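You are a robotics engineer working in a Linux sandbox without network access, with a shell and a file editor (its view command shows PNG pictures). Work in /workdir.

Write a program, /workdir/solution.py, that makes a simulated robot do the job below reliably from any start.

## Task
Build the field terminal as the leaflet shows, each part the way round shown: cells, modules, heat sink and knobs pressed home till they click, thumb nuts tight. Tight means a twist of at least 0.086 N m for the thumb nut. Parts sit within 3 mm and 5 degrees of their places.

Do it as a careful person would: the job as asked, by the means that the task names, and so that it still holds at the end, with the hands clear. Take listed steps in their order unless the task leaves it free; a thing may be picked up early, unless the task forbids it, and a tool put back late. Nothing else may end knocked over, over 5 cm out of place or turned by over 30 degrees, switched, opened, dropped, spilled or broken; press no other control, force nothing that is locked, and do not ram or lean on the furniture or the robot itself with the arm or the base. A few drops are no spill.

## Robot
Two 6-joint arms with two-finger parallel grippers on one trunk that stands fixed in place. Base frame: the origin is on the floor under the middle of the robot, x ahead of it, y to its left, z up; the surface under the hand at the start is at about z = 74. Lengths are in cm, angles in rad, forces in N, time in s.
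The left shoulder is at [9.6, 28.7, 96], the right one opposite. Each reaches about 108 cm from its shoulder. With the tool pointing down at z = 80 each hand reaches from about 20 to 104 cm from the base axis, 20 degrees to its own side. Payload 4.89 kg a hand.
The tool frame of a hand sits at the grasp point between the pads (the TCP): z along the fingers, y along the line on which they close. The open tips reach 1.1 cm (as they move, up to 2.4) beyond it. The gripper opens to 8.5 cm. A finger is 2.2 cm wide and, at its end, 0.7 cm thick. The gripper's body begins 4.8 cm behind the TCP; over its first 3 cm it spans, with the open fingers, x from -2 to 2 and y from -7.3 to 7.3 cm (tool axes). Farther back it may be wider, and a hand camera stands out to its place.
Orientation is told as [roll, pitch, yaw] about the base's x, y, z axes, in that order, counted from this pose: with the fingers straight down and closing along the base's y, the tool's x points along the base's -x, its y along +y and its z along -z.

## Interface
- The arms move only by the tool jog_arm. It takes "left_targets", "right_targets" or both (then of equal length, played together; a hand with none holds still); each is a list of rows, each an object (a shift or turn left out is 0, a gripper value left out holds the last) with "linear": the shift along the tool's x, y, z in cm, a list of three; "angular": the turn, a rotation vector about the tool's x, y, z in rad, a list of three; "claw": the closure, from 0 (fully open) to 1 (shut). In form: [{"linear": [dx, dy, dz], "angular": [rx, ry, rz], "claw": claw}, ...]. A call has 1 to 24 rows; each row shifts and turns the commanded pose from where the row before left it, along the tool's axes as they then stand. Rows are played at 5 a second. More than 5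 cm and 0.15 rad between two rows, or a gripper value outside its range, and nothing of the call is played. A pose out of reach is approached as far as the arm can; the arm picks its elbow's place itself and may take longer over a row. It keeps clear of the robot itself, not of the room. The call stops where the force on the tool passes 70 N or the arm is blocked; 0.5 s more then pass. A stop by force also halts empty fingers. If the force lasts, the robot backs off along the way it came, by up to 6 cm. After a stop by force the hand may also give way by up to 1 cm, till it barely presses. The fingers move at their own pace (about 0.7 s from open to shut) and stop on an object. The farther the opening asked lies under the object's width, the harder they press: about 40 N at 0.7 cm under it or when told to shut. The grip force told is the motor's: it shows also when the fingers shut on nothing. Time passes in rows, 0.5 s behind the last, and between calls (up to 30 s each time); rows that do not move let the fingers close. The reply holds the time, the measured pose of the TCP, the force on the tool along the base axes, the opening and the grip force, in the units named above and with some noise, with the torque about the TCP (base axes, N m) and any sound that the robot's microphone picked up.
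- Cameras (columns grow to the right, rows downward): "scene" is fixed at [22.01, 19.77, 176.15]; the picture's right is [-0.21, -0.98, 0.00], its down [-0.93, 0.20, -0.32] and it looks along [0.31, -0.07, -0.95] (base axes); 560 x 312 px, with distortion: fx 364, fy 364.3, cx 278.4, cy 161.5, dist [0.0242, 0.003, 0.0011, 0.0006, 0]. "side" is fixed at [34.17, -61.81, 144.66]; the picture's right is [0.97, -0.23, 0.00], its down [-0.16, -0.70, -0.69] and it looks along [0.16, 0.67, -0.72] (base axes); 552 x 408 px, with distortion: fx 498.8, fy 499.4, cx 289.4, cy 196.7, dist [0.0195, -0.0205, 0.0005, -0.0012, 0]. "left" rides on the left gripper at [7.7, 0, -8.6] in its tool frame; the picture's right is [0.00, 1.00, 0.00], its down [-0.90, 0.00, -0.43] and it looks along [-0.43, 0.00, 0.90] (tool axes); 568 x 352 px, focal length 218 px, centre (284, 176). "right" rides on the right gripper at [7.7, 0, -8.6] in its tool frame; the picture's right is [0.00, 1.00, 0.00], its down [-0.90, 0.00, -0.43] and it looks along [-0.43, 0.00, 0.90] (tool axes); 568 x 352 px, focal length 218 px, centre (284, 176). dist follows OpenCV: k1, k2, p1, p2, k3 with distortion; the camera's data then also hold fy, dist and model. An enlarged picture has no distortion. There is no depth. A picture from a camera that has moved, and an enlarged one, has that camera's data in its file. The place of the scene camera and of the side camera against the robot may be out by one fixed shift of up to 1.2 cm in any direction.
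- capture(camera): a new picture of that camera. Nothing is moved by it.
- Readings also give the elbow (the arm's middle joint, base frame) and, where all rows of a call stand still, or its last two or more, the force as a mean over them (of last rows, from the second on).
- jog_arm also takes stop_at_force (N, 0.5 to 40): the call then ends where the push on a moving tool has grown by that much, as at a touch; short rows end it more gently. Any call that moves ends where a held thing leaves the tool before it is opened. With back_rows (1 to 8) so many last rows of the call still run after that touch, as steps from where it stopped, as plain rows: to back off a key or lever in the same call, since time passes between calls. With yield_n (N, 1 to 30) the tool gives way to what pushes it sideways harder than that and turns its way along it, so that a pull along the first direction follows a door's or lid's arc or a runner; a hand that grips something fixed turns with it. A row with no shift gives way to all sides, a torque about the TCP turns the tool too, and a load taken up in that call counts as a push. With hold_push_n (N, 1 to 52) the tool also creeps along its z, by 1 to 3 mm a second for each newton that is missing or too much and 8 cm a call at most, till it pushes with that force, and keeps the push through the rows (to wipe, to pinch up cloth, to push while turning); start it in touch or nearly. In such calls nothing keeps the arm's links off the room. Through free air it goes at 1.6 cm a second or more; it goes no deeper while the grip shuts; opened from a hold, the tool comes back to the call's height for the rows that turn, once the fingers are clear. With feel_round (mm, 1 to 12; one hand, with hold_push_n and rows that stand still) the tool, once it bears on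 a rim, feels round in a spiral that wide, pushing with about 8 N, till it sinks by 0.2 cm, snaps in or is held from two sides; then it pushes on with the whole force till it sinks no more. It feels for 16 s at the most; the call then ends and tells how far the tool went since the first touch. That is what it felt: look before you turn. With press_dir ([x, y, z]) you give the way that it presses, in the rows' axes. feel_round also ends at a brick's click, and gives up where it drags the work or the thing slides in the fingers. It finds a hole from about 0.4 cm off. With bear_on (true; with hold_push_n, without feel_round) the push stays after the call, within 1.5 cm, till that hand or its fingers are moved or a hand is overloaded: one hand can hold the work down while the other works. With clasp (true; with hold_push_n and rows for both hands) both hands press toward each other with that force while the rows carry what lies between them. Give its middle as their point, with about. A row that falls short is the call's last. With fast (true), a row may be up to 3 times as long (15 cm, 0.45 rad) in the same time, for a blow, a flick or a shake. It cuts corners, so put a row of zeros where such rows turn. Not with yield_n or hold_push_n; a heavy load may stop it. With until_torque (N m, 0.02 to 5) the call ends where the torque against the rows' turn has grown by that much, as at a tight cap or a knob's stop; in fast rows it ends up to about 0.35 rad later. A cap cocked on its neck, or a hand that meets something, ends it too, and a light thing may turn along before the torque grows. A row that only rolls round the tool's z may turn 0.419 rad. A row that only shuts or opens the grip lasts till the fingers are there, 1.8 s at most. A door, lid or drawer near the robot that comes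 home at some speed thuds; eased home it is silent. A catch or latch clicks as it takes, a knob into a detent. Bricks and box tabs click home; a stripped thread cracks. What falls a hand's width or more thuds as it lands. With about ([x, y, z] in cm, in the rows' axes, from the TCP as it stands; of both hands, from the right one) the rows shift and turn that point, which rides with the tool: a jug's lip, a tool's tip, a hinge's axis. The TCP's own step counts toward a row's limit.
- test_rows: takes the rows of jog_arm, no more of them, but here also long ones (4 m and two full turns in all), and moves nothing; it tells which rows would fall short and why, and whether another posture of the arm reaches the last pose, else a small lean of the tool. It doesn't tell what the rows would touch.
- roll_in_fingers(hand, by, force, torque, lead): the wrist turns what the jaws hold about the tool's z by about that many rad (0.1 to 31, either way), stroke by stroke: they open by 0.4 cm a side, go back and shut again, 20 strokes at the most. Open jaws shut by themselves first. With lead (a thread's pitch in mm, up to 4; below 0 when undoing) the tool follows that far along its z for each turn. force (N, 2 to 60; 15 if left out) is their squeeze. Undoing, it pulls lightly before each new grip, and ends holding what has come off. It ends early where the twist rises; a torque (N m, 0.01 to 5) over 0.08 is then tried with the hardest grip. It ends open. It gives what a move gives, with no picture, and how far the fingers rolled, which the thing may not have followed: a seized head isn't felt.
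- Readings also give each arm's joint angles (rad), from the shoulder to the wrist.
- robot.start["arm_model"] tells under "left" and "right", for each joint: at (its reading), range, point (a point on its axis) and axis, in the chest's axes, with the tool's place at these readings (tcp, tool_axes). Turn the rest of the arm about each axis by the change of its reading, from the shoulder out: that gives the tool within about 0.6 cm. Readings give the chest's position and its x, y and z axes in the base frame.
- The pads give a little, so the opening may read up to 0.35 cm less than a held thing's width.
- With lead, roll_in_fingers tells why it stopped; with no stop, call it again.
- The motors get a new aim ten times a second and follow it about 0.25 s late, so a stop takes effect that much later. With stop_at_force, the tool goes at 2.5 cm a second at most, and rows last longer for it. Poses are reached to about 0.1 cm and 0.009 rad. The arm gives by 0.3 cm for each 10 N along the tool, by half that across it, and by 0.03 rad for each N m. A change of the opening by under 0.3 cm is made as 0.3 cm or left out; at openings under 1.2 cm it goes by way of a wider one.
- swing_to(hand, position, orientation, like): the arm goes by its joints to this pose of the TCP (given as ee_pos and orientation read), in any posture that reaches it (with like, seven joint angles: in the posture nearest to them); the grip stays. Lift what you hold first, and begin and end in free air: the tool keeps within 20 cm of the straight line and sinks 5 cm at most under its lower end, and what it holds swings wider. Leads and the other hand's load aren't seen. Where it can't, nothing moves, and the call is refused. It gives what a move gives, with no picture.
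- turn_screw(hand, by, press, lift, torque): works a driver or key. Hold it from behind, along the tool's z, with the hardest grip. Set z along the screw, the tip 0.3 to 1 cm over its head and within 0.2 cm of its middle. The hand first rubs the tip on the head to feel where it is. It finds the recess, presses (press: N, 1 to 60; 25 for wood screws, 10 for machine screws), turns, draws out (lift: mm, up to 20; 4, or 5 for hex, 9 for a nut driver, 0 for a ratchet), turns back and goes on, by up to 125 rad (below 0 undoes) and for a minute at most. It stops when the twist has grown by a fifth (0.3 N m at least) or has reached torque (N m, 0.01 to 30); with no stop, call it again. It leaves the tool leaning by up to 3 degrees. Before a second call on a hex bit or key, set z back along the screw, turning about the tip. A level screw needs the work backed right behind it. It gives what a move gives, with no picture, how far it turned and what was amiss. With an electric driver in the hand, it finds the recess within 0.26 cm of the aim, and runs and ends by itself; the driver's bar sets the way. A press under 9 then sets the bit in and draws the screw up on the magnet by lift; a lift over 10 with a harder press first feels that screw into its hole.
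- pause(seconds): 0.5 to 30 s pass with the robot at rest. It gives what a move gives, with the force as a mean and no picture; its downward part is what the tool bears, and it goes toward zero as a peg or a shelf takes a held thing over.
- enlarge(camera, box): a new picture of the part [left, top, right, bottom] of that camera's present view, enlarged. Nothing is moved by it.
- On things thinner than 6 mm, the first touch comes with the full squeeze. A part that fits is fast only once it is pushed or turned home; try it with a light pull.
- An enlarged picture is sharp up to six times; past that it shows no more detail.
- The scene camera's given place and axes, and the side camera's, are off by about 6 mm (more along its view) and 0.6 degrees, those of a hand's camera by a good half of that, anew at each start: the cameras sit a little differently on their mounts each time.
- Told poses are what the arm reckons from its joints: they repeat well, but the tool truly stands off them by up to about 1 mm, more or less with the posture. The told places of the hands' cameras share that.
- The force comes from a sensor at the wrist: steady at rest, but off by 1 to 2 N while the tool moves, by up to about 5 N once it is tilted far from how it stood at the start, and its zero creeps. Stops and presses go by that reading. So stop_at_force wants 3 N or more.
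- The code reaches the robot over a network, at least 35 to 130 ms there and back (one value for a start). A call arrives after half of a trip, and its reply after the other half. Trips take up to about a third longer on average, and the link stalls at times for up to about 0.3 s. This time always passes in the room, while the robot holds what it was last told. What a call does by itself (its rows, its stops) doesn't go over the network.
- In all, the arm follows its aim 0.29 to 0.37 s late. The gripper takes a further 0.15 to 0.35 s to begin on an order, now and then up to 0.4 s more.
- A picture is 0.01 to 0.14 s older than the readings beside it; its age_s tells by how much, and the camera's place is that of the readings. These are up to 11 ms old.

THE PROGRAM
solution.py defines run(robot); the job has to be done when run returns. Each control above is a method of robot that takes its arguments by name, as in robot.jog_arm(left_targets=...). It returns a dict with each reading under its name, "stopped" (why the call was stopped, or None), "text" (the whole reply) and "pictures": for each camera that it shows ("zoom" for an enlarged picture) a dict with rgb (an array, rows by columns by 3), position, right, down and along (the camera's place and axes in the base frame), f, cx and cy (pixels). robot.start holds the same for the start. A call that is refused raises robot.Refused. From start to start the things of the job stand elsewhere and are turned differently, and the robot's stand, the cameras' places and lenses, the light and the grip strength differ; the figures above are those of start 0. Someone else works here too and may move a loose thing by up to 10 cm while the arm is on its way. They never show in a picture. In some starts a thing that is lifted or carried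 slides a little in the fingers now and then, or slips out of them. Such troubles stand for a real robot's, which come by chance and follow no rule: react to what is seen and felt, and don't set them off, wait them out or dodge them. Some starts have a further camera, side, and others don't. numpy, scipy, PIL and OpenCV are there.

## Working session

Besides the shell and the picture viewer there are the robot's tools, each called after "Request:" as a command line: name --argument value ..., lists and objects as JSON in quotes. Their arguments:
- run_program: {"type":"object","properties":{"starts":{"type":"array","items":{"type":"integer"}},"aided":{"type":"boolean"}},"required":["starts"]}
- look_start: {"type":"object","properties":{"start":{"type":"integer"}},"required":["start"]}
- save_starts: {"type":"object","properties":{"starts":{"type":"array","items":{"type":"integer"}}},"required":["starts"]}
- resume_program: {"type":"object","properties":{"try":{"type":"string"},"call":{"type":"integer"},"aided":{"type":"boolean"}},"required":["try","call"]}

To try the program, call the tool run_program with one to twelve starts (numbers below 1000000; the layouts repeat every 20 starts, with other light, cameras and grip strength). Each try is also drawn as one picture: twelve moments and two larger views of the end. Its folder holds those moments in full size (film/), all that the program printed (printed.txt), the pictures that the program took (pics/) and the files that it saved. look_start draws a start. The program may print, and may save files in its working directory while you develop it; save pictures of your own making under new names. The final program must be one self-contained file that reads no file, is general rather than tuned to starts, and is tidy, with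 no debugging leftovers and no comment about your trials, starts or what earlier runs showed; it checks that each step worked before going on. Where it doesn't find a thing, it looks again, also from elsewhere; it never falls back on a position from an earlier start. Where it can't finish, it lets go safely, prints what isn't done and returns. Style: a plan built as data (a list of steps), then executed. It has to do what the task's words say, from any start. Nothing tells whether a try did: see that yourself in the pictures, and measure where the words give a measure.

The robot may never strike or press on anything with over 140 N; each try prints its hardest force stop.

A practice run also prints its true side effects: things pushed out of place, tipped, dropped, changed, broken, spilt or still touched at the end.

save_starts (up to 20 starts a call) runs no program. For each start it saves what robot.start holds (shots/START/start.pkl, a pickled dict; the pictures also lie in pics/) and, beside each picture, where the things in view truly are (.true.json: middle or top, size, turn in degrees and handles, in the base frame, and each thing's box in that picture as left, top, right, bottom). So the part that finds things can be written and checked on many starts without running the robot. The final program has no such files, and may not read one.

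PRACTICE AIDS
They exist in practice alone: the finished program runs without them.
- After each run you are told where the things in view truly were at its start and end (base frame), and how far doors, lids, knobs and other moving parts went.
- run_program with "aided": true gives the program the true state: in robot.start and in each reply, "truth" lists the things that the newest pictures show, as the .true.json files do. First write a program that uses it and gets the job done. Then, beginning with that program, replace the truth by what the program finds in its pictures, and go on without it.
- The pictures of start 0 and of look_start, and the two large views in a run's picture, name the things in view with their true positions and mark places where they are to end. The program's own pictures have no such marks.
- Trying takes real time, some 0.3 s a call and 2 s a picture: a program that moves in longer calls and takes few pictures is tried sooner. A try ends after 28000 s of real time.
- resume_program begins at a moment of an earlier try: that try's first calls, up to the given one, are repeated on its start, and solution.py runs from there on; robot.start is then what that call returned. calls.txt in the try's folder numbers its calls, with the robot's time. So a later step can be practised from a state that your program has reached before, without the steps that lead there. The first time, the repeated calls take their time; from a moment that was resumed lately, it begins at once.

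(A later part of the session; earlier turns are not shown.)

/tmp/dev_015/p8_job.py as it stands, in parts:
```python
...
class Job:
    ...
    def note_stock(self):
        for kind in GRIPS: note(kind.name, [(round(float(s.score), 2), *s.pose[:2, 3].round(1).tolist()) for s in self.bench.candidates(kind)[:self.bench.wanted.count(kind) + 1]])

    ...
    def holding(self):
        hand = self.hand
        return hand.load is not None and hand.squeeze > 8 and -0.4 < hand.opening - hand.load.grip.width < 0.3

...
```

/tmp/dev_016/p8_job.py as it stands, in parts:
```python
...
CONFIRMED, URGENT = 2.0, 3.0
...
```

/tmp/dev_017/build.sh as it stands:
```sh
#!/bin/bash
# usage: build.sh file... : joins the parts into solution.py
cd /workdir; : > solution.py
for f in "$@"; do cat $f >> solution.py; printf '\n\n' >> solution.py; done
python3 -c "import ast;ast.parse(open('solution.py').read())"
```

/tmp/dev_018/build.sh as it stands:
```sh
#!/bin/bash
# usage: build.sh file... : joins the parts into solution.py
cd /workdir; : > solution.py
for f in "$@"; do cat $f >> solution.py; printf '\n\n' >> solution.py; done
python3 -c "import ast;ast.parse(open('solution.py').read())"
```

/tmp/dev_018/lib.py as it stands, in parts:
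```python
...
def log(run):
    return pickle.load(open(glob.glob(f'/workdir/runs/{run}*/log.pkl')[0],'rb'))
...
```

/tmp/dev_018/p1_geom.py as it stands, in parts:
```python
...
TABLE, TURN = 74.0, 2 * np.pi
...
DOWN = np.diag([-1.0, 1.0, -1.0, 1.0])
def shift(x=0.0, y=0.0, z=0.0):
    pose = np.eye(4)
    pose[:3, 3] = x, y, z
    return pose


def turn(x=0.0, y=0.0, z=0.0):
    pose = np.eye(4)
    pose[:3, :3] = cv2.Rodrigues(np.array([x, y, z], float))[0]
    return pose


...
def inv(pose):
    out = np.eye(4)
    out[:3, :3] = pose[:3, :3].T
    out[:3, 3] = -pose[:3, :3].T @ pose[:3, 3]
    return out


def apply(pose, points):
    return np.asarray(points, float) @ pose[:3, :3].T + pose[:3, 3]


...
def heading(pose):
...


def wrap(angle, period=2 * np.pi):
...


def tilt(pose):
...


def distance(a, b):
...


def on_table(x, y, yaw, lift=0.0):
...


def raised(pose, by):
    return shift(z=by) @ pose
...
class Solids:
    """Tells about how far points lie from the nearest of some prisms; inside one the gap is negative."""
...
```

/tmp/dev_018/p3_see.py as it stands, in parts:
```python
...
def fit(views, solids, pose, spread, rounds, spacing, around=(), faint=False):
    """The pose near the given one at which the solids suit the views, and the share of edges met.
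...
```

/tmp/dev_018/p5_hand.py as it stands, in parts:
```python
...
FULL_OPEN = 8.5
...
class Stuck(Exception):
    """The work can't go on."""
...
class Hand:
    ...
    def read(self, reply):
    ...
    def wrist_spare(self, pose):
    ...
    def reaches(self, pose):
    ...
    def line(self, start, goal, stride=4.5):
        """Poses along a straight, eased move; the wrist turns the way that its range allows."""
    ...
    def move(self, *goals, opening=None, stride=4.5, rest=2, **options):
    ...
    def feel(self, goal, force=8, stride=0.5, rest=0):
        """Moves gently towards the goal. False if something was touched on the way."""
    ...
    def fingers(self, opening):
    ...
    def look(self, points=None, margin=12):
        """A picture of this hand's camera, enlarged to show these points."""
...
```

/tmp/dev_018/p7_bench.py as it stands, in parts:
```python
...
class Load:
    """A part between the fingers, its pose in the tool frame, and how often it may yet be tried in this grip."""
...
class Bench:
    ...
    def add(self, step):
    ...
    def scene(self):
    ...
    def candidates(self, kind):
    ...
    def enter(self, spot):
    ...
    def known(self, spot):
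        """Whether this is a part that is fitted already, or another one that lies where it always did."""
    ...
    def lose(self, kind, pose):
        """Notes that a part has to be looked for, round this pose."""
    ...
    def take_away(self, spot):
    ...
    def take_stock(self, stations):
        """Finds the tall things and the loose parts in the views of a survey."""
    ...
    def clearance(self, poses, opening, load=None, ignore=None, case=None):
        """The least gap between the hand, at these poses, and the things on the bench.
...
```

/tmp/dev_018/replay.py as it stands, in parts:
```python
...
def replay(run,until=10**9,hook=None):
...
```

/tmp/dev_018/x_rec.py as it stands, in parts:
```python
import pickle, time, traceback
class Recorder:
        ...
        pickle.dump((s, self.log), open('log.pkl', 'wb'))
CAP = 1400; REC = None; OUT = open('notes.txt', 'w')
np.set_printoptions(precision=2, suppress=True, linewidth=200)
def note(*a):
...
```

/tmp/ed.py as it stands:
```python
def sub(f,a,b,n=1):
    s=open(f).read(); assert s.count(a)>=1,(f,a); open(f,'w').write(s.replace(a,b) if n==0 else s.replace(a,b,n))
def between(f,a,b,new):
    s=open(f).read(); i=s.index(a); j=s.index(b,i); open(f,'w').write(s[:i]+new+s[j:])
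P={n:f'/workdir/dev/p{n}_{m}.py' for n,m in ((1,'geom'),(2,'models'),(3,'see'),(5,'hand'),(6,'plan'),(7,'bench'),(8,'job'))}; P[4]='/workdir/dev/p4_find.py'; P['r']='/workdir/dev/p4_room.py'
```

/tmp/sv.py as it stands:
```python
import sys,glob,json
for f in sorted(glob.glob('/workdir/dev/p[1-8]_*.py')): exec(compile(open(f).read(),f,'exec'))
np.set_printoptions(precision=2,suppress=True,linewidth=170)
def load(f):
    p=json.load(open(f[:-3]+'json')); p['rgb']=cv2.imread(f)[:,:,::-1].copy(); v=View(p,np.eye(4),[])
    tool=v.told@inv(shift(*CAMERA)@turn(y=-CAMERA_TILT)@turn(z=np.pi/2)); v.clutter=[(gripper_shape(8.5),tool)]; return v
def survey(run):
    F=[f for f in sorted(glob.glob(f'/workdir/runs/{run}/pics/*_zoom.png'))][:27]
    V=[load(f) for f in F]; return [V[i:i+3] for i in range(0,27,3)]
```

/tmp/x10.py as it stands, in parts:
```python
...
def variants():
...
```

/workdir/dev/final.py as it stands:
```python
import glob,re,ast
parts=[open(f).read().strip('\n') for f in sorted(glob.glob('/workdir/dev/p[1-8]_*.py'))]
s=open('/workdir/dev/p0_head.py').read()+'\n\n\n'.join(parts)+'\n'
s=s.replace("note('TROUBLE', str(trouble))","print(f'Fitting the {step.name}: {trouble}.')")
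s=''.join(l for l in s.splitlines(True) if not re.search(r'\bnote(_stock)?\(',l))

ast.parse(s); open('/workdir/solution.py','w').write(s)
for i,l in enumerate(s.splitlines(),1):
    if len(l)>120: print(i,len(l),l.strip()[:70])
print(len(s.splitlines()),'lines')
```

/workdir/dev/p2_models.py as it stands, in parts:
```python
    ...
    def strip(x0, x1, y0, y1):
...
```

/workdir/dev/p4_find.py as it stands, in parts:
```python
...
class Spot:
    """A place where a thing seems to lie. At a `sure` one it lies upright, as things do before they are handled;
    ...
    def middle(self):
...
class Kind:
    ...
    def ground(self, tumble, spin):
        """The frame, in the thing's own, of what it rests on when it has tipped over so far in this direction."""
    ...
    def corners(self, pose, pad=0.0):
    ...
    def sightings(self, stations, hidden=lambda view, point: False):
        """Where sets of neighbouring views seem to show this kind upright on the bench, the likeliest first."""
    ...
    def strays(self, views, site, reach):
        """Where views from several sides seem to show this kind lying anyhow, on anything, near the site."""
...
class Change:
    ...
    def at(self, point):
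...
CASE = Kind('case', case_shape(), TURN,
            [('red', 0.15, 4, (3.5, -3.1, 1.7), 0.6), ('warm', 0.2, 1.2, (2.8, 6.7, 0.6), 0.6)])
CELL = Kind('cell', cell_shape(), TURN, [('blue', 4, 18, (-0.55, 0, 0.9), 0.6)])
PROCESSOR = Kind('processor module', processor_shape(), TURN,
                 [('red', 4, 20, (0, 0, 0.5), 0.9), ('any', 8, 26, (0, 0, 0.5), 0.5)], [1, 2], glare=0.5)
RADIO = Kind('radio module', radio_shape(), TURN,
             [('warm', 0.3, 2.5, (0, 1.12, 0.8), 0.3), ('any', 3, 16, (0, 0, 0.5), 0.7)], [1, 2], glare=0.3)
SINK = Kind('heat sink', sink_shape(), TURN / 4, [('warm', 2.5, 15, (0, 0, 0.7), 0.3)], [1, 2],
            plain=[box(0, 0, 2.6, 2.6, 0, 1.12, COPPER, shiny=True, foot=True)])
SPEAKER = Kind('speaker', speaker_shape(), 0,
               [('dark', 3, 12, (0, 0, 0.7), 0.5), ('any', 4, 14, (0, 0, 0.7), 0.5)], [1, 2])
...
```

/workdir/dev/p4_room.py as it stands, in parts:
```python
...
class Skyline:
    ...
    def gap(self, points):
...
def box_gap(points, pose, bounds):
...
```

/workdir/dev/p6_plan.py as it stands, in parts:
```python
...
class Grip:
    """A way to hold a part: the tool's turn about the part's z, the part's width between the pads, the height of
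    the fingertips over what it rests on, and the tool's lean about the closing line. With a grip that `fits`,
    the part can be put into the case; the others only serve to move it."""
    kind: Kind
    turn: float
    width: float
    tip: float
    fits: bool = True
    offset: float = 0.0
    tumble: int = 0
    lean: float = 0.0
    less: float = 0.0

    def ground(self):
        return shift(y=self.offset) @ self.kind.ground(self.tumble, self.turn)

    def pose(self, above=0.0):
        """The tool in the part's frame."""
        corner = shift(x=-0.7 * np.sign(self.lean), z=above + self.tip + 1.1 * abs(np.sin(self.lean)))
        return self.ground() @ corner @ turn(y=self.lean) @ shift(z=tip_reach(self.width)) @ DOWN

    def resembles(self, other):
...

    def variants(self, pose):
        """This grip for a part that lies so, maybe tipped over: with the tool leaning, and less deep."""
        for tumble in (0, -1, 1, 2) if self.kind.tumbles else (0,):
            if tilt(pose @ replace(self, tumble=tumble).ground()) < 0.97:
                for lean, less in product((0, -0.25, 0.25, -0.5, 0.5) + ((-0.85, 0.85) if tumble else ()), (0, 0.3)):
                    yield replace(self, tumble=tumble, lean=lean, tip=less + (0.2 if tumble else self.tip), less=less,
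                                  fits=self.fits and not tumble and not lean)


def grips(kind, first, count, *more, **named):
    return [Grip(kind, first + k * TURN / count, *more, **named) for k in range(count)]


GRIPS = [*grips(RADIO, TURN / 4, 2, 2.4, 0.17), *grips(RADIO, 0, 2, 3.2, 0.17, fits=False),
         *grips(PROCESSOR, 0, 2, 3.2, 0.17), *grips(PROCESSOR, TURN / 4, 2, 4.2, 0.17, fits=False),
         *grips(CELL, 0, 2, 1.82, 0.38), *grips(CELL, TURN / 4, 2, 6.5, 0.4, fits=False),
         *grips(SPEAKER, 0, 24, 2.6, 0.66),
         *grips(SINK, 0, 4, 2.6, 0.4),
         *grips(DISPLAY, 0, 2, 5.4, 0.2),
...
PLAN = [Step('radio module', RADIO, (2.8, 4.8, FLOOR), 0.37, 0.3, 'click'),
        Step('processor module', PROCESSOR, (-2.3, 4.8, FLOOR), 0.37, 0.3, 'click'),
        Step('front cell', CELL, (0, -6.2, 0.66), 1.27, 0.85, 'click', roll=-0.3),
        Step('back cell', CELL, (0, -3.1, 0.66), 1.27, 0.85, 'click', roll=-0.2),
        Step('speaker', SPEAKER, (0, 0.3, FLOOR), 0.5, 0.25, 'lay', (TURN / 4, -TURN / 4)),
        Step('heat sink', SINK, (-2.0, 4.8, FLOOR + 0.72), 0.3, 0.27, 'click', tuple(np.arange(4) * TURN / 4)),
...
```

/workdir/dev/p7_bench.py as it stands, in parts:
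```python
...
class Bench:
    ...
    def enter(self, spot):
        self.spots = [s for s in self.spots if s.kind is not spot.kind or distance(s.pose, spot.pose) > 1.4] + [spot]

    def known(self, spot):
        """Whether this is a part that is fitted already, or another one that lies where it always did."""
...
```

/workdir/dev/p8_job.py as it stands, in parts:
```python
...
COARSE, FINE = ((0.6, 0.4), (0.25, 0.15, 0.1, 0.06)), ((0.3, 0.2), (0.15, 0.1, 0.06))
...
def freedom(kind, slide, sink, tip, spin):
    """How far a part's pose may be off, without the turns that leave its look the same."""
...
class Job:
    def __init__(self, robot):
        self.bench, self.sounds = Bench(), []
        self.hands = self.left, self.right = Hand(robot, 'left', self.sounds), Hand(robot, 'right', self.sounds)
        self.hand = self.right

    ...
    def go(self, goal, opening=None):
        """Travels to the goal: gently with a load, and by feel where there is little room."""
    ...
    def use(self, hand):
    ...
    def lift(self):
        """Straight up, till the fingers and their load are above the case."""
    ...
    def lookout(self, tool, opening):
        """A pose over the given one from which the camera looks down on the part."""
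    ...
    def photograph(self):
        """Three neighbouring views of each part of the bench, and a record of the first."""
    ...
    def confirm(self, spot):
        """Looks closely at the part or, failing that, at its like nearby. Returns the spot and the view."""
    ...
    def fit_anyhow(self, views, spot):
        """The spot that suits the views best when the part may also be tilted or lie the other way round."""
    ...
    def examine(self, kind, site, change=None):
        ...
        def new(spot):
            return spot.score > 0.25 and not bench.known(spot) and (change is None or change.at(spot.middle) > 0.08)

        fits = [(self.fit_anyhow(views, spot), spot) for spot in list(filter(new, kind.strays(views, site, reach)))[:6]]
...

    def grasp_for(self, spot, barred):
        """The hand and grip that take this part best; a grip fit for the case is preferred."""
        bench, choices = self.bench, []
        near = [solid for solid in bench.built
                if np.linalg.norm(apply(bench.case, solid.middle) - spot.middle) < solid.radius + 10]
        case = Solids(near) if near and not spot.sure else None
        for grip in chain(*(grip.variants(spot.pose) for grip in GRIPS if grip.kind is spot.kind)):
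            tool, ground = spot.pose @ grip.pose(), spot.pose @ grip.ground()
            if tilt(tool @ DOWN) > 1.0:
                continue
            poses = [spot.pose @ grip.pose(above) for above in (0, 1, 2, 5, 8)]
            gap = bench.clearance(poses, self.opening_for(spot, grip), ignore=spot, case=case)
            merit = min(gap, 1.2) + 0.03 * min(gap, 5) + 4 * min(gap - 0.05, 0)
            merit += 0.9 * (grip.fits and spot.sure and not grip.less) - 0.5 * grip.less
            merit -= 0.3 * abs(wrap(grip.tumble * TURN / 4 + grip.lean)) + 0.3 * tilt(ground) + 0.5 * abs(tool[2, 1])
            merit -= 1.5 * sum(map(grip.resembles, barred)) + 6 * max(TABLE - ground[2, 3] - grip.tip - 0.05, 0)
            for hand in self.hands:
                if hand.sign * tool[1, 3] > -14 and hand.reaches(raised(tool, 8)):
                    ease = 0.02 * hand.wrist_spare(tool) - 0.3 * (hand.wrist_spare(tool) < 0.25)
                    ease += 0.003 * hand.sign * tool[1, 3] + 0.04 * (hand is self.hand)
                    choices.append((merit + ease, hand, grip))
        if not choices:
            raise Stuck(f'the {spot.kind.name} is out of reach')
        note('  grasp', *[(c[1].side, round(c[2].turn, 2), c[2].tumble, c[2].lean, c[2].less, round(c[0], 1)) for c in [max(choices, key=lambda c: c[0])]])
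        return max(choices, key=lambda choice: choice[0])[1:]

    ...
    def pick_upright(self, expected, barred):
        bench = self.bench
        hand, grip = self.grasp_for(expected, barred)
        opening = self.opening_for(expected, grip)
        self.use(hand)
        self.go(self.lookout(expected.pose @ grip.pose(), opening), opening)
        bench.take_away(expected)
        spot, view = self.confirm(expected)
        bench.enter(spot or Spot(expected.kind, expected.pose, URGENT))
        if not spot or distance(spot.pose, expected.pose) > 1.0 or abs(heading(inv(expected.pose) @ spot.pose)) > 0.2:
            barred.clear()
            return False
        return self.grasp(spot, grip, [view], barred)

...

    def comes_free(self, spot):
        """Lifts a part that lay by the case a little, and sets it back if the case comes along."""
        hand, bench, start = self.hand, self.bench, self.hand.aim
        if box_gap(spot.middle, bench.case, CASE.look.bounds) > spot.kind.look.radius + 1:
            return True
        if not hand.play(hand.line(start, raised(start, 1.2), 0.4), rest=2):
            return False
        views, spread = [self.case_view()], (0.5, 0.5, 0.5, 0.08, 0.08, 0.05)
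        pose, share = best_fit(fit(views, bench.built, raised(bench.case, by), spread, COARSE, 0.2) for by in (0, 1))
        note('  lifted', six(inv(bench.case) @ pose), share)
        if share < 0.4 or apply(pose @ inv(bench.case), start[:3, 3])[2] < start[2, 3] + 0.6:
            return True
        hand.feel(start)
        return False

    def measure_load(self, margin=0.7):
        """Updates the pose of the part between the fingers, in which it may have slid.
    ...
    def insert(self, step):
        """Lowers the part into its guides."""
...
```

View /tmp/a.jpg

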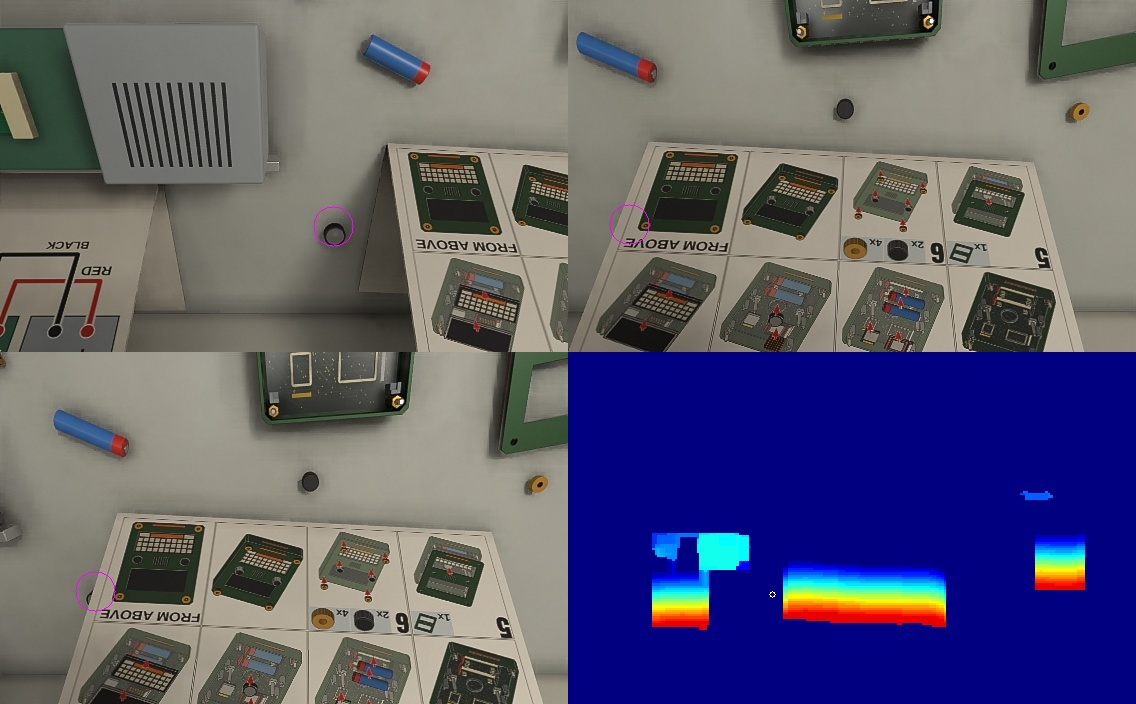

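```bash
cd /workdir; cat > /tmp/y2.py <<'E'
exec(open('/tmp/sv.py').read())
st=survey('019_start63'); b=Bench(); b.case=CASE.sightings(st)[0].pose; b.take_stock(st)
V=[load(f'/workdir/runs/019_start63/pics/{n}_zoom.png') for n in (247,249,251)]
print([v.pose[:3,3] for v in V])
J=Job.__new__(Job); J.bench=b; ims=[v.rgb[:,:,::-1].copy() for v in V]
for s in SPEAKER.strays(V,np.array([87.2,-21.9,74.7]),2.2)[:6]:
    f=J.fit_anyhow(V,s); print(round(s.score,2),s.middle,round(tilt(s.pose),2),'|',round(f.score,2),f.middle,round(tilt(f.pose),2))
cv2.imwrite('/tmp/a.jpg',np.hstack(ims))
E
python3 /tmp/y2.py
```

```text
[array([ 69.13, -21.91, 116.01]), array([ 57.14, -12.97, 116.05]), array([ 57.1 , -30.9 , 116.03])]
0.81 [ 88.17 -21.8   74.85] 0.0 | 0.92 [ 88.18 -21.73  74.88] 0.04
0.68 [ 87.49 -21.82  74.95] 3.14 | 0.93 [ 88.18 -21.73  74.83] 3.12
0.57 [ 87.44 -21.09  74.4 ] 1.57 | 0.93 [ 88.18 -21.73  74.84] 3.12
0.56 [ 88.71 -22.07  74.45] 1.57 | 0.73 [ 88.08 -21.72  75.11] 2.32
```

View /tmp/a.jpg

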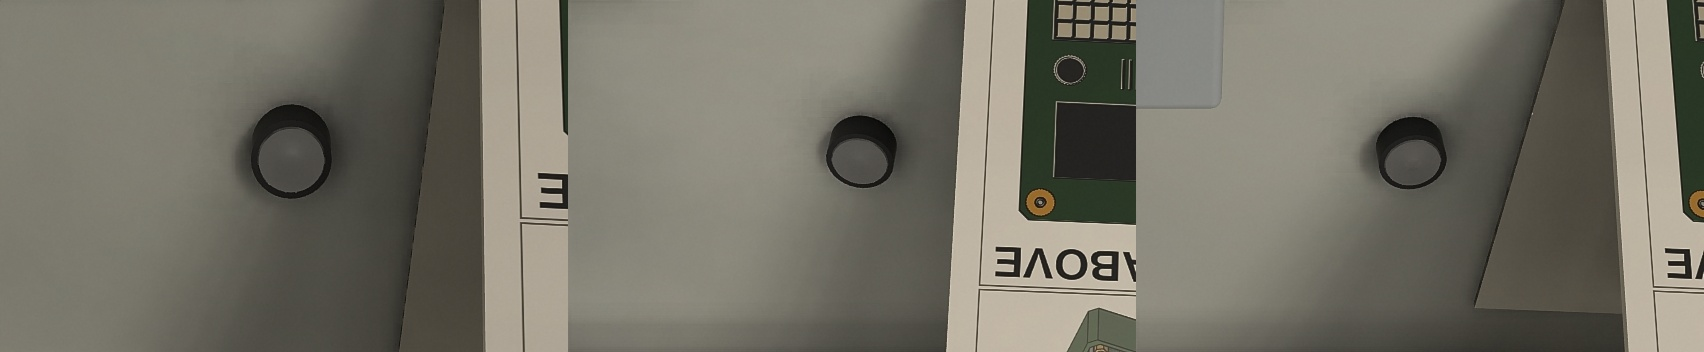

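```bash
cd /workdir; cat > /tmp/d1.py <<'E'
import sys,re,pickle; sys.path.insert(0,'/workdir/dev')
from lib import *
T={'radio module':'radio module','processor module':'processor module','cell':'battery cell','speaker':'round speaker','heat sink':'heat sink','display':'display unit','keyboard':'keyboard unit','face plate':'face plate','knob':'encoder knob','thumb nut':'thumb nut'}
for run in sys.argv[1:]:
    s,L=log(run); N=open(f'/workdir/runs/{run}/notes.txt').read().splitlines(); step=None; D=[]
    for l in N:
        n=int(l[1:].split()[0]) if l.startswith('[') else 0
        if '=====' in l: step=l.split('===== ')[1].strip()
        if 'DROPPED' in l: D.append(dict(step=step,n=n,p=np.array(re.findall(r'-?[\d.]+',l.split('DROPPED')[1])[:3],float),g=0,res='ok'))
        if D and D[-1]['step']==step:
            if ' grasp (' in l: D[-1]['g']+=1
            if 'GAVE UP' in l: D[-1]['res']=l.split('GAVE UP')[1][:34]
            D[-1]['end']=n
    for d in D:
        nm=[v for k,v in T.items() if k in d['step']][0]; tr=None; case=None
        for _,_,r in L[d['n']:d['n']+25]:
            for t in r.get('truth',[]):
                if t['name']=='terminal case' and case is None: case=on_table(*t['centre'][:2],np.radians(t['yaw']))
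            c=[t for t in r.get('truth',[]) if t['name']==nm and np.linalg.norm(np.array(t['centre'])[:2]-d['p'][:2])<7]
            if c and tr is None: tr=min(c,key=lambda t:np.linalg.norm(np.array(t['centre'])[:2]-d['p'][:2]))
        rel=apply(inv(case),tr['centre']) if tr and case is not None else np.full(3,np.nan)
        if not (abs(rel[0])>8 or abs(rel[1])>10.5) or d['res']!='ok': print(run[:3],run[9:],d['n'],d.get('end'),d['step'],rel.round(1).tolist(),'tilt',tr and tr['tilt'],'yaw',tr and case is not None and round(np.degrees(wrap(np.radians(tr['yaw'])-heading(case)))),'grasps',d['g'],d['res'])
E
timeout 500 python3 /tmp/d1.py $(ls runs | grep -E "^01[67]_")
```

```text
016 15 163 214 front cell [1.5, -2.7, 2.4] tilt 21 yaw 27 grasps 2 ok
016 15 241 457 back cell [1.2, -4.5, 2.3] tilt 18 yaw -10 grasps 12 ok
016 15 842 908 thumb nut 4 [-5.5, -7.7, 5.2] tilt 0 yaw 40 grasps 3 ok
016 2 95 497 radio module [24.6, 6.5, 1.2] tilt 101 yaw -19 grasps 24  no radio module could be picked u
016 2 605 978 speaker [nan, nan, nan] tilt None yaw None grasps 24  no speaker could be picked up
016 2 1177 1278 knob 2 [-3.8, 4.7, 4.2] tilt 0 yaw 65 grasps 6 ok
016 2 1292 1374 thumb nut 1 [-0.2, 3.3, 4.0] tilt 180 yaw -89 grasps 3 ok
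016 3 148 204 front cell [-7.9, -9.5, 0.9] tilt 6 yaw 153 grasps 2 ok
016 3 280 649 speaker [nan, nan, nan] tilt None yaw None grasps 24  no speaker could be picked up
016 3 706 1042 heat sink [-1.0, 5.8, 2.2] tilt 0 yaw 167 grasps 21  the heat sink is out of reach
016 3 1056 1201 display [9.9, -13.4, 0.4] tilt 0 yaw 158 grasps 5  the display could not be fitted
016 3 1216 1366 keyboard [9.4, -2.9, 2.8] tilt 24 yaw -10 grasps 7  the keyboard could not be fitted
016 6 176 283 back cell [0.1, -6.1, 1.6] tilt 18 yaw 0 grasps 1 ok
016 6 295 507 speaker [2.7, 0.6, 1.9] tilt 90 yaw 68 grasps 12 ok
016 6 520 756 heat sink [0.2, 6.7, 1.9] tilt 149 yaw -106 grasps 12 ok
016 6 1043 1090 thumb nut 2 [nan, nan, nan] tilt None yaw None grasps 3 okTraceback (most recent call last):
  File "/tmp/d1.py", line 15, in <module>
    nm=[v for k,v in T.items() if k in d['step']][0]; tr=None; case=None
                                  ^^^^^^^^^^^^^^
TypeError: argument of type 'NoneType' is not iterable
```

```bash
cd /workdir; sed -i "s/        nm=\[v for/        if not d['step']: continue\n        nm=[v for/" /tmp/d1.py; grep -h -E "DROPPED|GAVE UP|=====" runs/017_start2/notes.txt | head -12 | cut -c1-100; tail -c 1500 runs/017_start2/solution.py | head -30 | cut -c1-170
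```

```text
[213 436s] DROPPED [65.28 11.64 83.1 ]
[322 721s] DROPPED [73.18  7.78 83.51]
are(); bench = job.bench
    for kind in (KNOB, NUT):
        flip = shift(*kind.middle) @ turn(x=np.pi) @ shift(*-kind.middle)
        spot = bench.candidates(kind)[0]; want = (spot.pose @ flip)[:3, 2]
        for k in range(3):
            bench.take_away(spot); found = job.examine(kind, spot.middle); note('FOUND', found.score, found.middle, tilt(found.pose))
            if found.score == 0:
                bench.vacated.append(spot); found = job.examine(kind, spot.middle); note('FOUND2', found.score, found.middle, tilt(found.pose))
            pose = found.pose if found.pose[:3, 2] @ want > 0 else found.pose @ flip
            if k == 2: break
            spot = Spot(kind, pose, URGENT); bench.enter(spot)
            hand, grip = job.grasp_for(spot, []); job.use(hand)
            if not job.grasp(spot, grip, [], []): break
            job.put_down(); spot = bench.candidates(kind)[0]; spot.sure = False; want = spot.pose[:3, 2]
        spot = Spot(kind, on_table(*found.middle[:2], 0), URGENT, sure=True); bench.enter(spot)
        note('NOW AS UPRIGHT'); job.pick(kind); job.put_down()
    for step in (PLAN[0], PLAN[4]):
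        job.record_case(); job.fetch(step); job.lift(); hand = job.hand
        job.go(shift(*(bench.case[:3, 3] - hand.aim[:3, 3]) * (1, 1, 0) * (1 if step is PLAN[0] else 0.4)) @ hand.aim)
        hand.play([shift(y=2) @ hand.aim, shift(y=4) @ hand.aim], hand.opening + 1.5, rest=3); note('DROPPED', hand.pose[:3, 3])
        job.fetch(step); job.put_down()
```

```bash
cd /workdir; cp -r dev /tmp/dev_019; python3 - <<'E'
exec(open('/tmp/ed.py').read())
# grips
sub(P[6],'''the fingertips over what it rests on, and the tool's lean about the closing line. With a grip that `fits`,
    the part can be put into the case; the others only serve to move it."""''','''the fingertips over what it rests on, the tool's lean about the closing line and its shift across that line.
    With a grip that `fits`, the part can be put into the case; the others only serve to move it."""''')
sub(P[6],"    less: float = 0.0\n","    less: float = 0.0\n    aside: float = 0.0\n")
sub(P[6],"shift(x=-0.7 * np.sign(self.lean), z=","shift(x=self.aside - 0.7 * np.sign(self.lean), z=")
between(P[6],"    def variants(self, pose):","def grips(",'''    def variants(self, spot):
        """This grip for a part that lies so, maybe tipped over: with the tool leaning, less deep, or off the middle."""
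        shifts = [0.0] if spot.sure else np.array([0, -1, 1]) * np.clip(0.4 * self.kind.look.radius, 0.6, 1.2)
        for tumble in (0, -1, 1, 2) if self.kind.tumbles else (0,):
            if tilt(spot.pose @ replace(self, tumble=tumble).ground()) < 0.97:
                leans = (0, -0.25, 0.25, -0.5, 0.5) + ((-0.85, 0.85) if tumble else ())
                for lean, less, aside in product(leans, (0, 0.3), shifts):
                    yield replace(self, tumble=tumble, lean=lean, less=less, aside=aside,
                                  tip=less + (0.2 if tumble else self.tip),
                                  fits=self.fits and not (tumble or lean or aside))


''')
E
cat > /tmp/g1.py <<'E'
exec(open('/tmp/sv.py').read())
import time
rng=np.random.default_rng(1); b=Bench(); b.case=on_table(60,0,-np.pi/2)
def surface(kind):
    P=[kind.vertices]
    for s in kind.solids:
        a,c=s.corners[s.edges[:,0]],s.corners[s.edges[:,1]]
        P+= [a+(c-a)*t for t in (.2,.4,.6,.8)]
    P=np.vstack(P); P=P[rng.choice(len(P),min(len(P),500),replace=False)]
    return np.vstack([P,kind.middle+(P-kind.middle)*(.5,.5,1)])
def settle(kind,S,pts,stance):
    "crude resting pose: lowest middle over tilts"
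    while True:
        x,y,yaw=rng.uniform(-6,6),rng.uniform(-8,8),rng.uniform(0,TURN); best=None
        def height(p):
            z=np.arange(6,0.5,-.06); Q=apply(p,pts); 
            lo,hi=0.5,7
            for h in np.arange(7,0.3,-.3):
                if S.gap(Q+(0,0,h)).min()<0: break
            else: return 9
            for h2 in np.arange(h+.3,h-.01,-.05):
                if S.gap(Q+(0,0,h2)).min()<0: break
            return h2+.05
        base=turn(z=yaw)@stance@shift(*-kind.middle); v=np.zeros(4); f=lambda v:shift(x+v[0],y+v[1])@turn(v[2],v[3])@base
        h=height(f(v))
        for it in range(40):
            w=v+rng.normal(0,1,4)*(.25,.25,.15,.15)
            if np.hypot(w[2],w[3])>1: continue
            h2=height(f(w))
            if h2<h-.01: v,h=w,h2
        if h<3.2 and abs(x+v[0])<6 and abs(y+v[1])<8: return shift(z=h)@f(v)
out=[]
for step in PLAN[:6]:
    kind=step.kind; S=Solids(b.built); pts=surface(kind)[::3]
    for k in range(14):
        stance=np.eye(4) if k%3 or kind is CELL else turn(y=np.pi/2) if k%2 else turn(y=np.pi)
        out.append((len(b.done),kind.name,b.case@settle(kind,S,pts,stance)))
    b.add(step); print(kind.name,flush=True)
pickle=__import__('pickle'); pickle.dump(out,open('/tmp/rest.pkl','wb'))
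E
time timeout 550 python3 /tmp/g1.py
```

```text
radio module
processor module
cell
cell
speaker
heat sink
real	1m44.604s
user	3m19.070s
sys	0m0.239s
```

```bash
cd /workdir; cat > /tmp/g2.py <<'E'
exec(open('/tmp/sv.py').read())
import pickle,time
K={k.name:k for k in (CELL,PROCESSOR,RADIO,SINK,SPEAKER)}
R={}
for n,name,pose in pickle.load(open('/tmp/rest.pkl','rb')):
    b=Bench(); b.case=on_table(60,0,-np.pi/2); [b.add(s) for s in PLAN[:n]]
    kind=K[name]; spot=Spot(kind,pose,3.); t0=time.time()
    case=Solids([s for s in b.built if np.linalg.norm(apply(b.case,s.middle)-spot.middle)<s.radius+10])
    res=[]
    for g in chain(*(g.variants(spot) for g in GRIPS if g.kind is kind)):
        if tilt(pose@g.pose()@DOWN)>1: continue
        poses=[pose@g.pose(a) for a in (0,1,2,5,8)]
        res.append((g.aside!=0,b.clearance(poses,g.width+.9,case=case),b.clearance(poses,g.width+.5,case=case),b.clearance(poses,g.width,case=case)))
    r=np.array(res); m=r[:,0]==0
    R.setdefault(name,[]).append((r[m,1].max(),r[:,1].max(),r[:,2].max(),r[:,[1,3]].min(1).max(),time.time()-t0))
for k,v in R.items():
    v=np.array(v); print(k,len(v),'gap>0:',(v[:,:4]>0).mean(0),'>-.15:',(v[:,:4]>-.15).mean(0),'time',v[:,4].max().round(1),'worst',np.sort(v[:,2])[:4])
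E
OMP_NUM_THREADS=1 timeout 550 python3 /tmp/g2.py
```

```text
radio module 14 gap>0: [0.5  0.79 0.86 0.71] >-.15: [0.64 0.93 0.93 0.86] time 0.3 worst [-0.57 -0.12  0.01  0.02]
processor module 14 gap>0: [0.71 0.86 0.86 0.86] >-.15: [0.71 0.86 0.86 0.86] time 0.3 worst [-0.27 -0.21  0.06  0.08]
cell 28 gap>0: [0.64 0.79 0.71 0.68] >-.15: [0.82 0.89 0.86 0.82] time 0.4 worst [-0.35 -0.31 -0.2  -0.16]
speaker 14 gap>0: [0.57 0.71 0.71 0.5 ] >-.15: [0.64 0.79 0.79 0.79] time 2.5 worst [-0.43 -0.34 -0.15 -0.09]
heat sink 14 gap>0: [0.36 0.5  0.5  0.5 ] >-.15: [0.5  0.79 0.86 0.64] time 0.4 worst [-0.4  -0.23 -0.14 -0.14]
```

```bash
cd /workdir; python3 - <<'E'
exec(open('/tmp/ed.py').read())
between(P[8],"    def grasp_for(self, spot, barred):","    def comes_free(",'''    def grasp_for(self, spot):
        """The hand and grip that take this part best, if any does; a grip fit for the case is preferred."""
        bench, choices = self.bench, [(-np.inf, None, None)]
        near = [solid for solid in bench.built
                if np.linalg.norm(apply(bench.case, solid.middle) - spot.middle) < solid.radius + 10]
        case = Solids(near) if near and not spot.sure else None
        for grip in chain(*(grip.variants(spot) for grip in GRIPS if grip.kind is spot.kind)):
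            tool, ground = spot.pose @ grip.pose(), spot.pose @ grip.ground()
            if tilt(tool @ DOWN) > 1.0:
                continue
            poses = [spot.pose @ grip.pose(above) for above in (0, 1, 2, 5, 8)]
            gap = min(bench.clearance(poses, self.opening_for(spot, grip), ignore=spot, case=case),
                      bench.clearance([tool], grip.width, ignore=spot, case=case) + 0.1)
            merit = min(gap, 1.2) + 0.03 * min(gap, 5) + 4 * min(gap - 0.05, 0)
            merit += 0.9 * (grip.fits and spot.sure and not grip.less) - 0.5 * grip.less - 0.3 * bool(grip.aside)
            merit -= 0.3 * abs(wrap(grip.tumble * TURN / 4 + grip.lean)) + 0.3 * tilt(ground) + 0.5 * abs(tool[2, 1])
            merit -= 1.5 * sum(map(grip.resembles, self.tried)) + 6 * max(TABLE - ground[2, 3] - grip.tip - 0.05, 0)
            for hand in self.hands:
                if gap > -1.2 and hand.sign * tool[1, 3] > -14 and hand.reaches(raised(tool, 8)):
                    ease = 0.02 * hand.wrist_spare(tool) - 0.3 * (hand.wrist_spare(tool) < 0.25)
                    ease += 0.003 * hand.sign * tool[1, 3] + 0.04 * (hand is self.hand)
                    choices.append((merit + ease, hand, grip))
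        note('  grasp', spot.middle, tilt(spot.pose), *[c[1] and (c[1].side, round(c[2].turn, 2), c[2].tumble, c[2].lean, c[2].less, round(float(c[2].aside), 1), round(float(c[0]), 1)) for c in [max(choices, key=lambda c: c[0])]])
        return max(choices, key=lambda choice: choice[0])[1:]

    @staticmethod
    def opening_for(spot, grip):
        return min(grip.width + (1.4 if spot.sure else 0.9), FULL_OPEN)

    def pick(self, kind):
        """Takes hold of a part of this kind, wherever it lies."""
        bench, surveys = self.bench, 0
        for attempt in range(24):
            if not bench.candidates(kind):
                if surveys == 2:
                    break
                surveys += 1
                sightings = kind.sightings(self.photograph()[0], bench.hidden)
                bench.spots += [spot for spot in sightings if spot.score > 0.4 and not bench.known(spot)][:5]
                bench.spots.append(Spot(kind, bench.case, 0.7, astray=True))
                note_stock(bench)
            spot, choosy = bench.candidates(kind)[0], attempt < 12
            if spot.sure and not choosy:
                spot.sure, spot.score = False, URGENT
            spot = spot if spot.sure else self.locate(spot, choosy)
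            if spot and self.take(spot):
                return self.tried.clear()
        raise Stuck(f'no {kind.name} could be picked up')

    def locate(self, expected, choosy):
        """Finds how a part lies whose place is only roughly known. A mere guess has to be borne out well.
        While `choosy`, a part that stands on the bench is left to be measured from close by."""
        bench, kind = self.bench, expected.kind
        spot = (self.search if expected.astray else self.examine)(kind, expected.middle)
        bench.spots.remove(expected)
        leeway = 0.3 if box_gap(spot.middle, bench.case, CASE.look.bounds) < 1 else 0.7
        upright = tilt(spot.pose) < 0.15 and abs(spot.pose[2, 3] - TABLE - kind.lift) < leeway
        note('  located', spot.score, spot.middle, tilt(spot.pose), upright)
        if upright and choosy and spot.score > 0.6:
            return bench.enter(Spot(kind, on_table(*spot.pose[:2, 3], heading(spot.pose), kind.lift), URGENT, True))
        if spot.score > (0.45 if upright or expected.astray or expected.score == URGENT else 0.85):
            return bench.enter(Spot(kind, spot.pose, URGENT))
        if expected.score == URGENT and not expected.astray:
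            bench.lose(kind, expected.pose)
        return None

    def take(self, expected):
        """One try at gripping the part at this spot."""
        bench = self.bench
        hand, grip = self.grasp_for(expected)
        if not hand:
            return bench.take_away(expected)
        self.tried.append(grip)
        self.use(hand)
        if not expected.sure:
            return self.grasp(expected, grip, [])
        opening = self.opening_for(expected, grip)
        self.go(self.lookout(expected.pose @ grip.pose(), opening), opening)
        bench.take_away(expected)
        spot, view = self.confirm(expected)
        bench.enter(spot or Spot(expected.kind, expected.pose, URGENT, astray=True))
        if not spot or distance(spot.pose, expected.pose) > 1.0 or abs(heading(inv(expected.pose) @ spot.pose)) > 0.2:
            return self.tried.clear()
        return self.grasp(spot, grip, [view])

    def grasp(self, spot, grip, views):
        """Comes down round the part and, if it is still there, shuts the fingers on it."""
        hand, bench, kind = self.hand, self.bench, spot.kind
        opening, tool = self.opening_for(spot, grip), spot.pose @ grip.pose()
        self.go(spot.pose @ grip.pose(7), opening)
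        clear = hand.feel(spot.pose @ grip.pose(1.5), rest=2)
        if not (clear and hand.feel(raised(tool, (hand.aim - hand.pose)[2, 3]), rest=2)):
            note('  touched on the way down', (hand.pose - tool)[:3, 3])
            if spot.sure or distance(hand.pose, tool) > 0.6:
                self.lift()
                return False
            hand.move(raised(hand.aim, 0.1))
        view = hand.look(kind.corners(spot.pose, 0.5))
        slack = freedom(kind, 0.3, 0, 0, 0.05) if spot.sure else freedom(kind, 0.3, 0.3, 0.1, 0.1)
        pose, there = fit([view], kind.solids, spot.pose, slack, FINE, 0.1, bench.scene(), faint=not spot.sure)
        if views:
            pose = fit(views + [view], kind.solids, spot.pose, freedom(kind, 1, 0.1, 0, 0.2), FINE[1:], 0.1)[0]
        note('  at grasp', six(inv(spot.pose) @ pose), 'tool', (hand.pose - tool)[:3, 3], there)
        if there > (0.5 if spot.sure else 0.35):
            hand.fingers(max(grip.width - 1.0, 0.0))
            ready = grip.fits and (spot.sure or kind.large)
            hand.load = Load(kind, grip, inv(hand.pose) @ pose, tries=2 if ready else 0)
            note('  shut', hand.opening, hand.squeeze, hand.force)
            if hand.holding() and (spot.sure or self.comes_free(spot)):
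                bench.take_away(spot)
                self.measure_load()
                return True
            hand.load = None
            hand.fingers(opening)
        self.lift()
        return False

''')
sub(P[8],"            return bench.take_away(expected)\n","            bench.take_away(expected)\n            return False\n")
sub(P[8],"            return self.tried.clear()\n        return self.grasp","            self.tried.clear()\n            return False\n        return self.grasp")
sub(P[8],"                return self.tried.clear()\n        raise","                self.tried.clear()\n                return\n        raise")
sub(P[8],"self.bench, self.sounds = Bench(), []","self.bench, self.sounds, self.tried = Bench(), [], []")
sub(P[8],"""            return spot.score > 0.25 and not bench.known(spot) and (change is None or change.at(spot.middle) > 0.08)
""","""            possible = spot.score > 0.25 and bench.skyline.gap(spot.middle[None]) > 0 and not bench.known(spot)
            return possible and (change is None or change.at(spot.middle) > 0.08)
""")
sub(P[7],"distance(s.pose, spot.pose) > 1.4] + [spot]\n","distance(s.pose, spot.pose) > 1.4] + [spot]\n        return spot\n")
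E
grep -n "barred" dev/p8_job.py; sed -n '/def resembles/,/^$/p' dev/p6_plan.py
```

```text
    def resembles(self, other):
        return abs(wrap(self.turn - other.turn)) < 0.4 and (self.tumble, self.lean) == (other.tumble, other.lean)
```

```bash
cd /workdir; python3 - <<'E'
exec(open('/tmp/ed.py').read())
sub(P[8],"""            for hand in self.hands:
                if gap > -1.2 and hand.sign""","""            for hand in self.hands if spot.sure or gap > -1.2 else ():
                if hand.sign""")
E
sed -i 's/^CAP = 1400/CAP = 1500/' dev/x_rec.py; python3 dev/final.py; bash dev/build.sh dev/p[1-8]_*.py dev/x_rec.py
cat > /tmp/t1.py <<'E'
# smoke test: the new program on the replies of an old run, as long as the calls agree
import sys,os,shutil; sys.path.insert(0,'/workdir/dev'); from replay import replay
os.makedirs('/workdir/runs/tmp',exist_ok=True); shutil.copy('/workdir/solution.py','/workdir/runs/tmp/solution.py')
os.system(f'ln -sf /workdir/runs/{sys.argv[1]}/log.pkl /workdir/runs/tmp/log.pkl')
def hook(G,F,J,L):
    import traceback; G['traceback']=traceback
    G['note']=lambda *a: print(F.n,*[str(x)[-300:] for x in a]) if any(w in str(a[0]) for w in ('grasp','located','Traceback','Error','TROUBLE')) and 'at grasp' not in a[0] else None
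replay('tmp',hook=hook); shutil.rmtree('/workdir/runs/tmp')
E
timeout 500 python3 /tmp/t1.py 018_start24 2>&1 | cut -c1-200 | tail -22
```

```text
1928 lines
84   grasp [ 39.10894686 -22.76415165  74.515     ] 0.0 ('right', 4.71, 0, 0, 0, 0.0, 2.4)
116   grasp [ 39.22005519 -35.39737344  74.48      ] 0.0 ('right', 3.14, 0, 0, 0, 0.0, 2.4)
149   grasp [ 69.9045771  -21.61343299  74.91      ] 0.0 ('right', 0.0, 0, 0, 0, 0.0, 2.3)
178   grasp [ 52.07175755 -45.38913749  74.91      ] 0.0 ('right', 0.0, 0, 0, 0, 0.0, 2.4)
189 TROUBLE the right arm was stopped: stopped in row 24 (right hand): the held thing left the tool; the commanded pose is now the measured one
197   located 0.8379081491559639 [66.8547012  -9.12270801 75.91054738] 0.11928974408532966 False
197   grasp [66.8547012  -9.12270801 75.91054738] 0.11928974408532966 ('right', 0.0, 0, -0.25, 0, 0.0, 0.2)
211   grasp [ 65.91172186 -30.60187388  74.91      ] 0.0 ('right', 0.0, 0, 0, 0, 0.0, 2.4)
240   grasp [ 87.59396919 -34.73397316  74.65      ] 0.0 ('right', 0.0, 0, 0, 0, 0.0, 2.5)
267   grasp [ 57.42314004 -44.73724618  74.56      ] 0.0 ('right', 0.0, 0, 0, 0, 0.0, 2.4)
271 , in go
  File "sol", line 981, in move
  File "sol", line 950, in play
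  File "sol", line 909, in call
  File "/workdir/dev/replay.py", line 15, in call
    nm,kk,r=L[s.n]; s.n+=1; assert nm==name,(s.n,nm,name)
                                   ^^^^^^^^
AssertionError: (271, 'enlarge', 'jog_arm')

Stopped: (271, 'enlarge', 'jog_arm').
Not done: heat sink, display, keyboard, face plate, knob 1, knob 2, thumb nut 1, thumb nut 2, thumb nut 3, thumb nut 4
```

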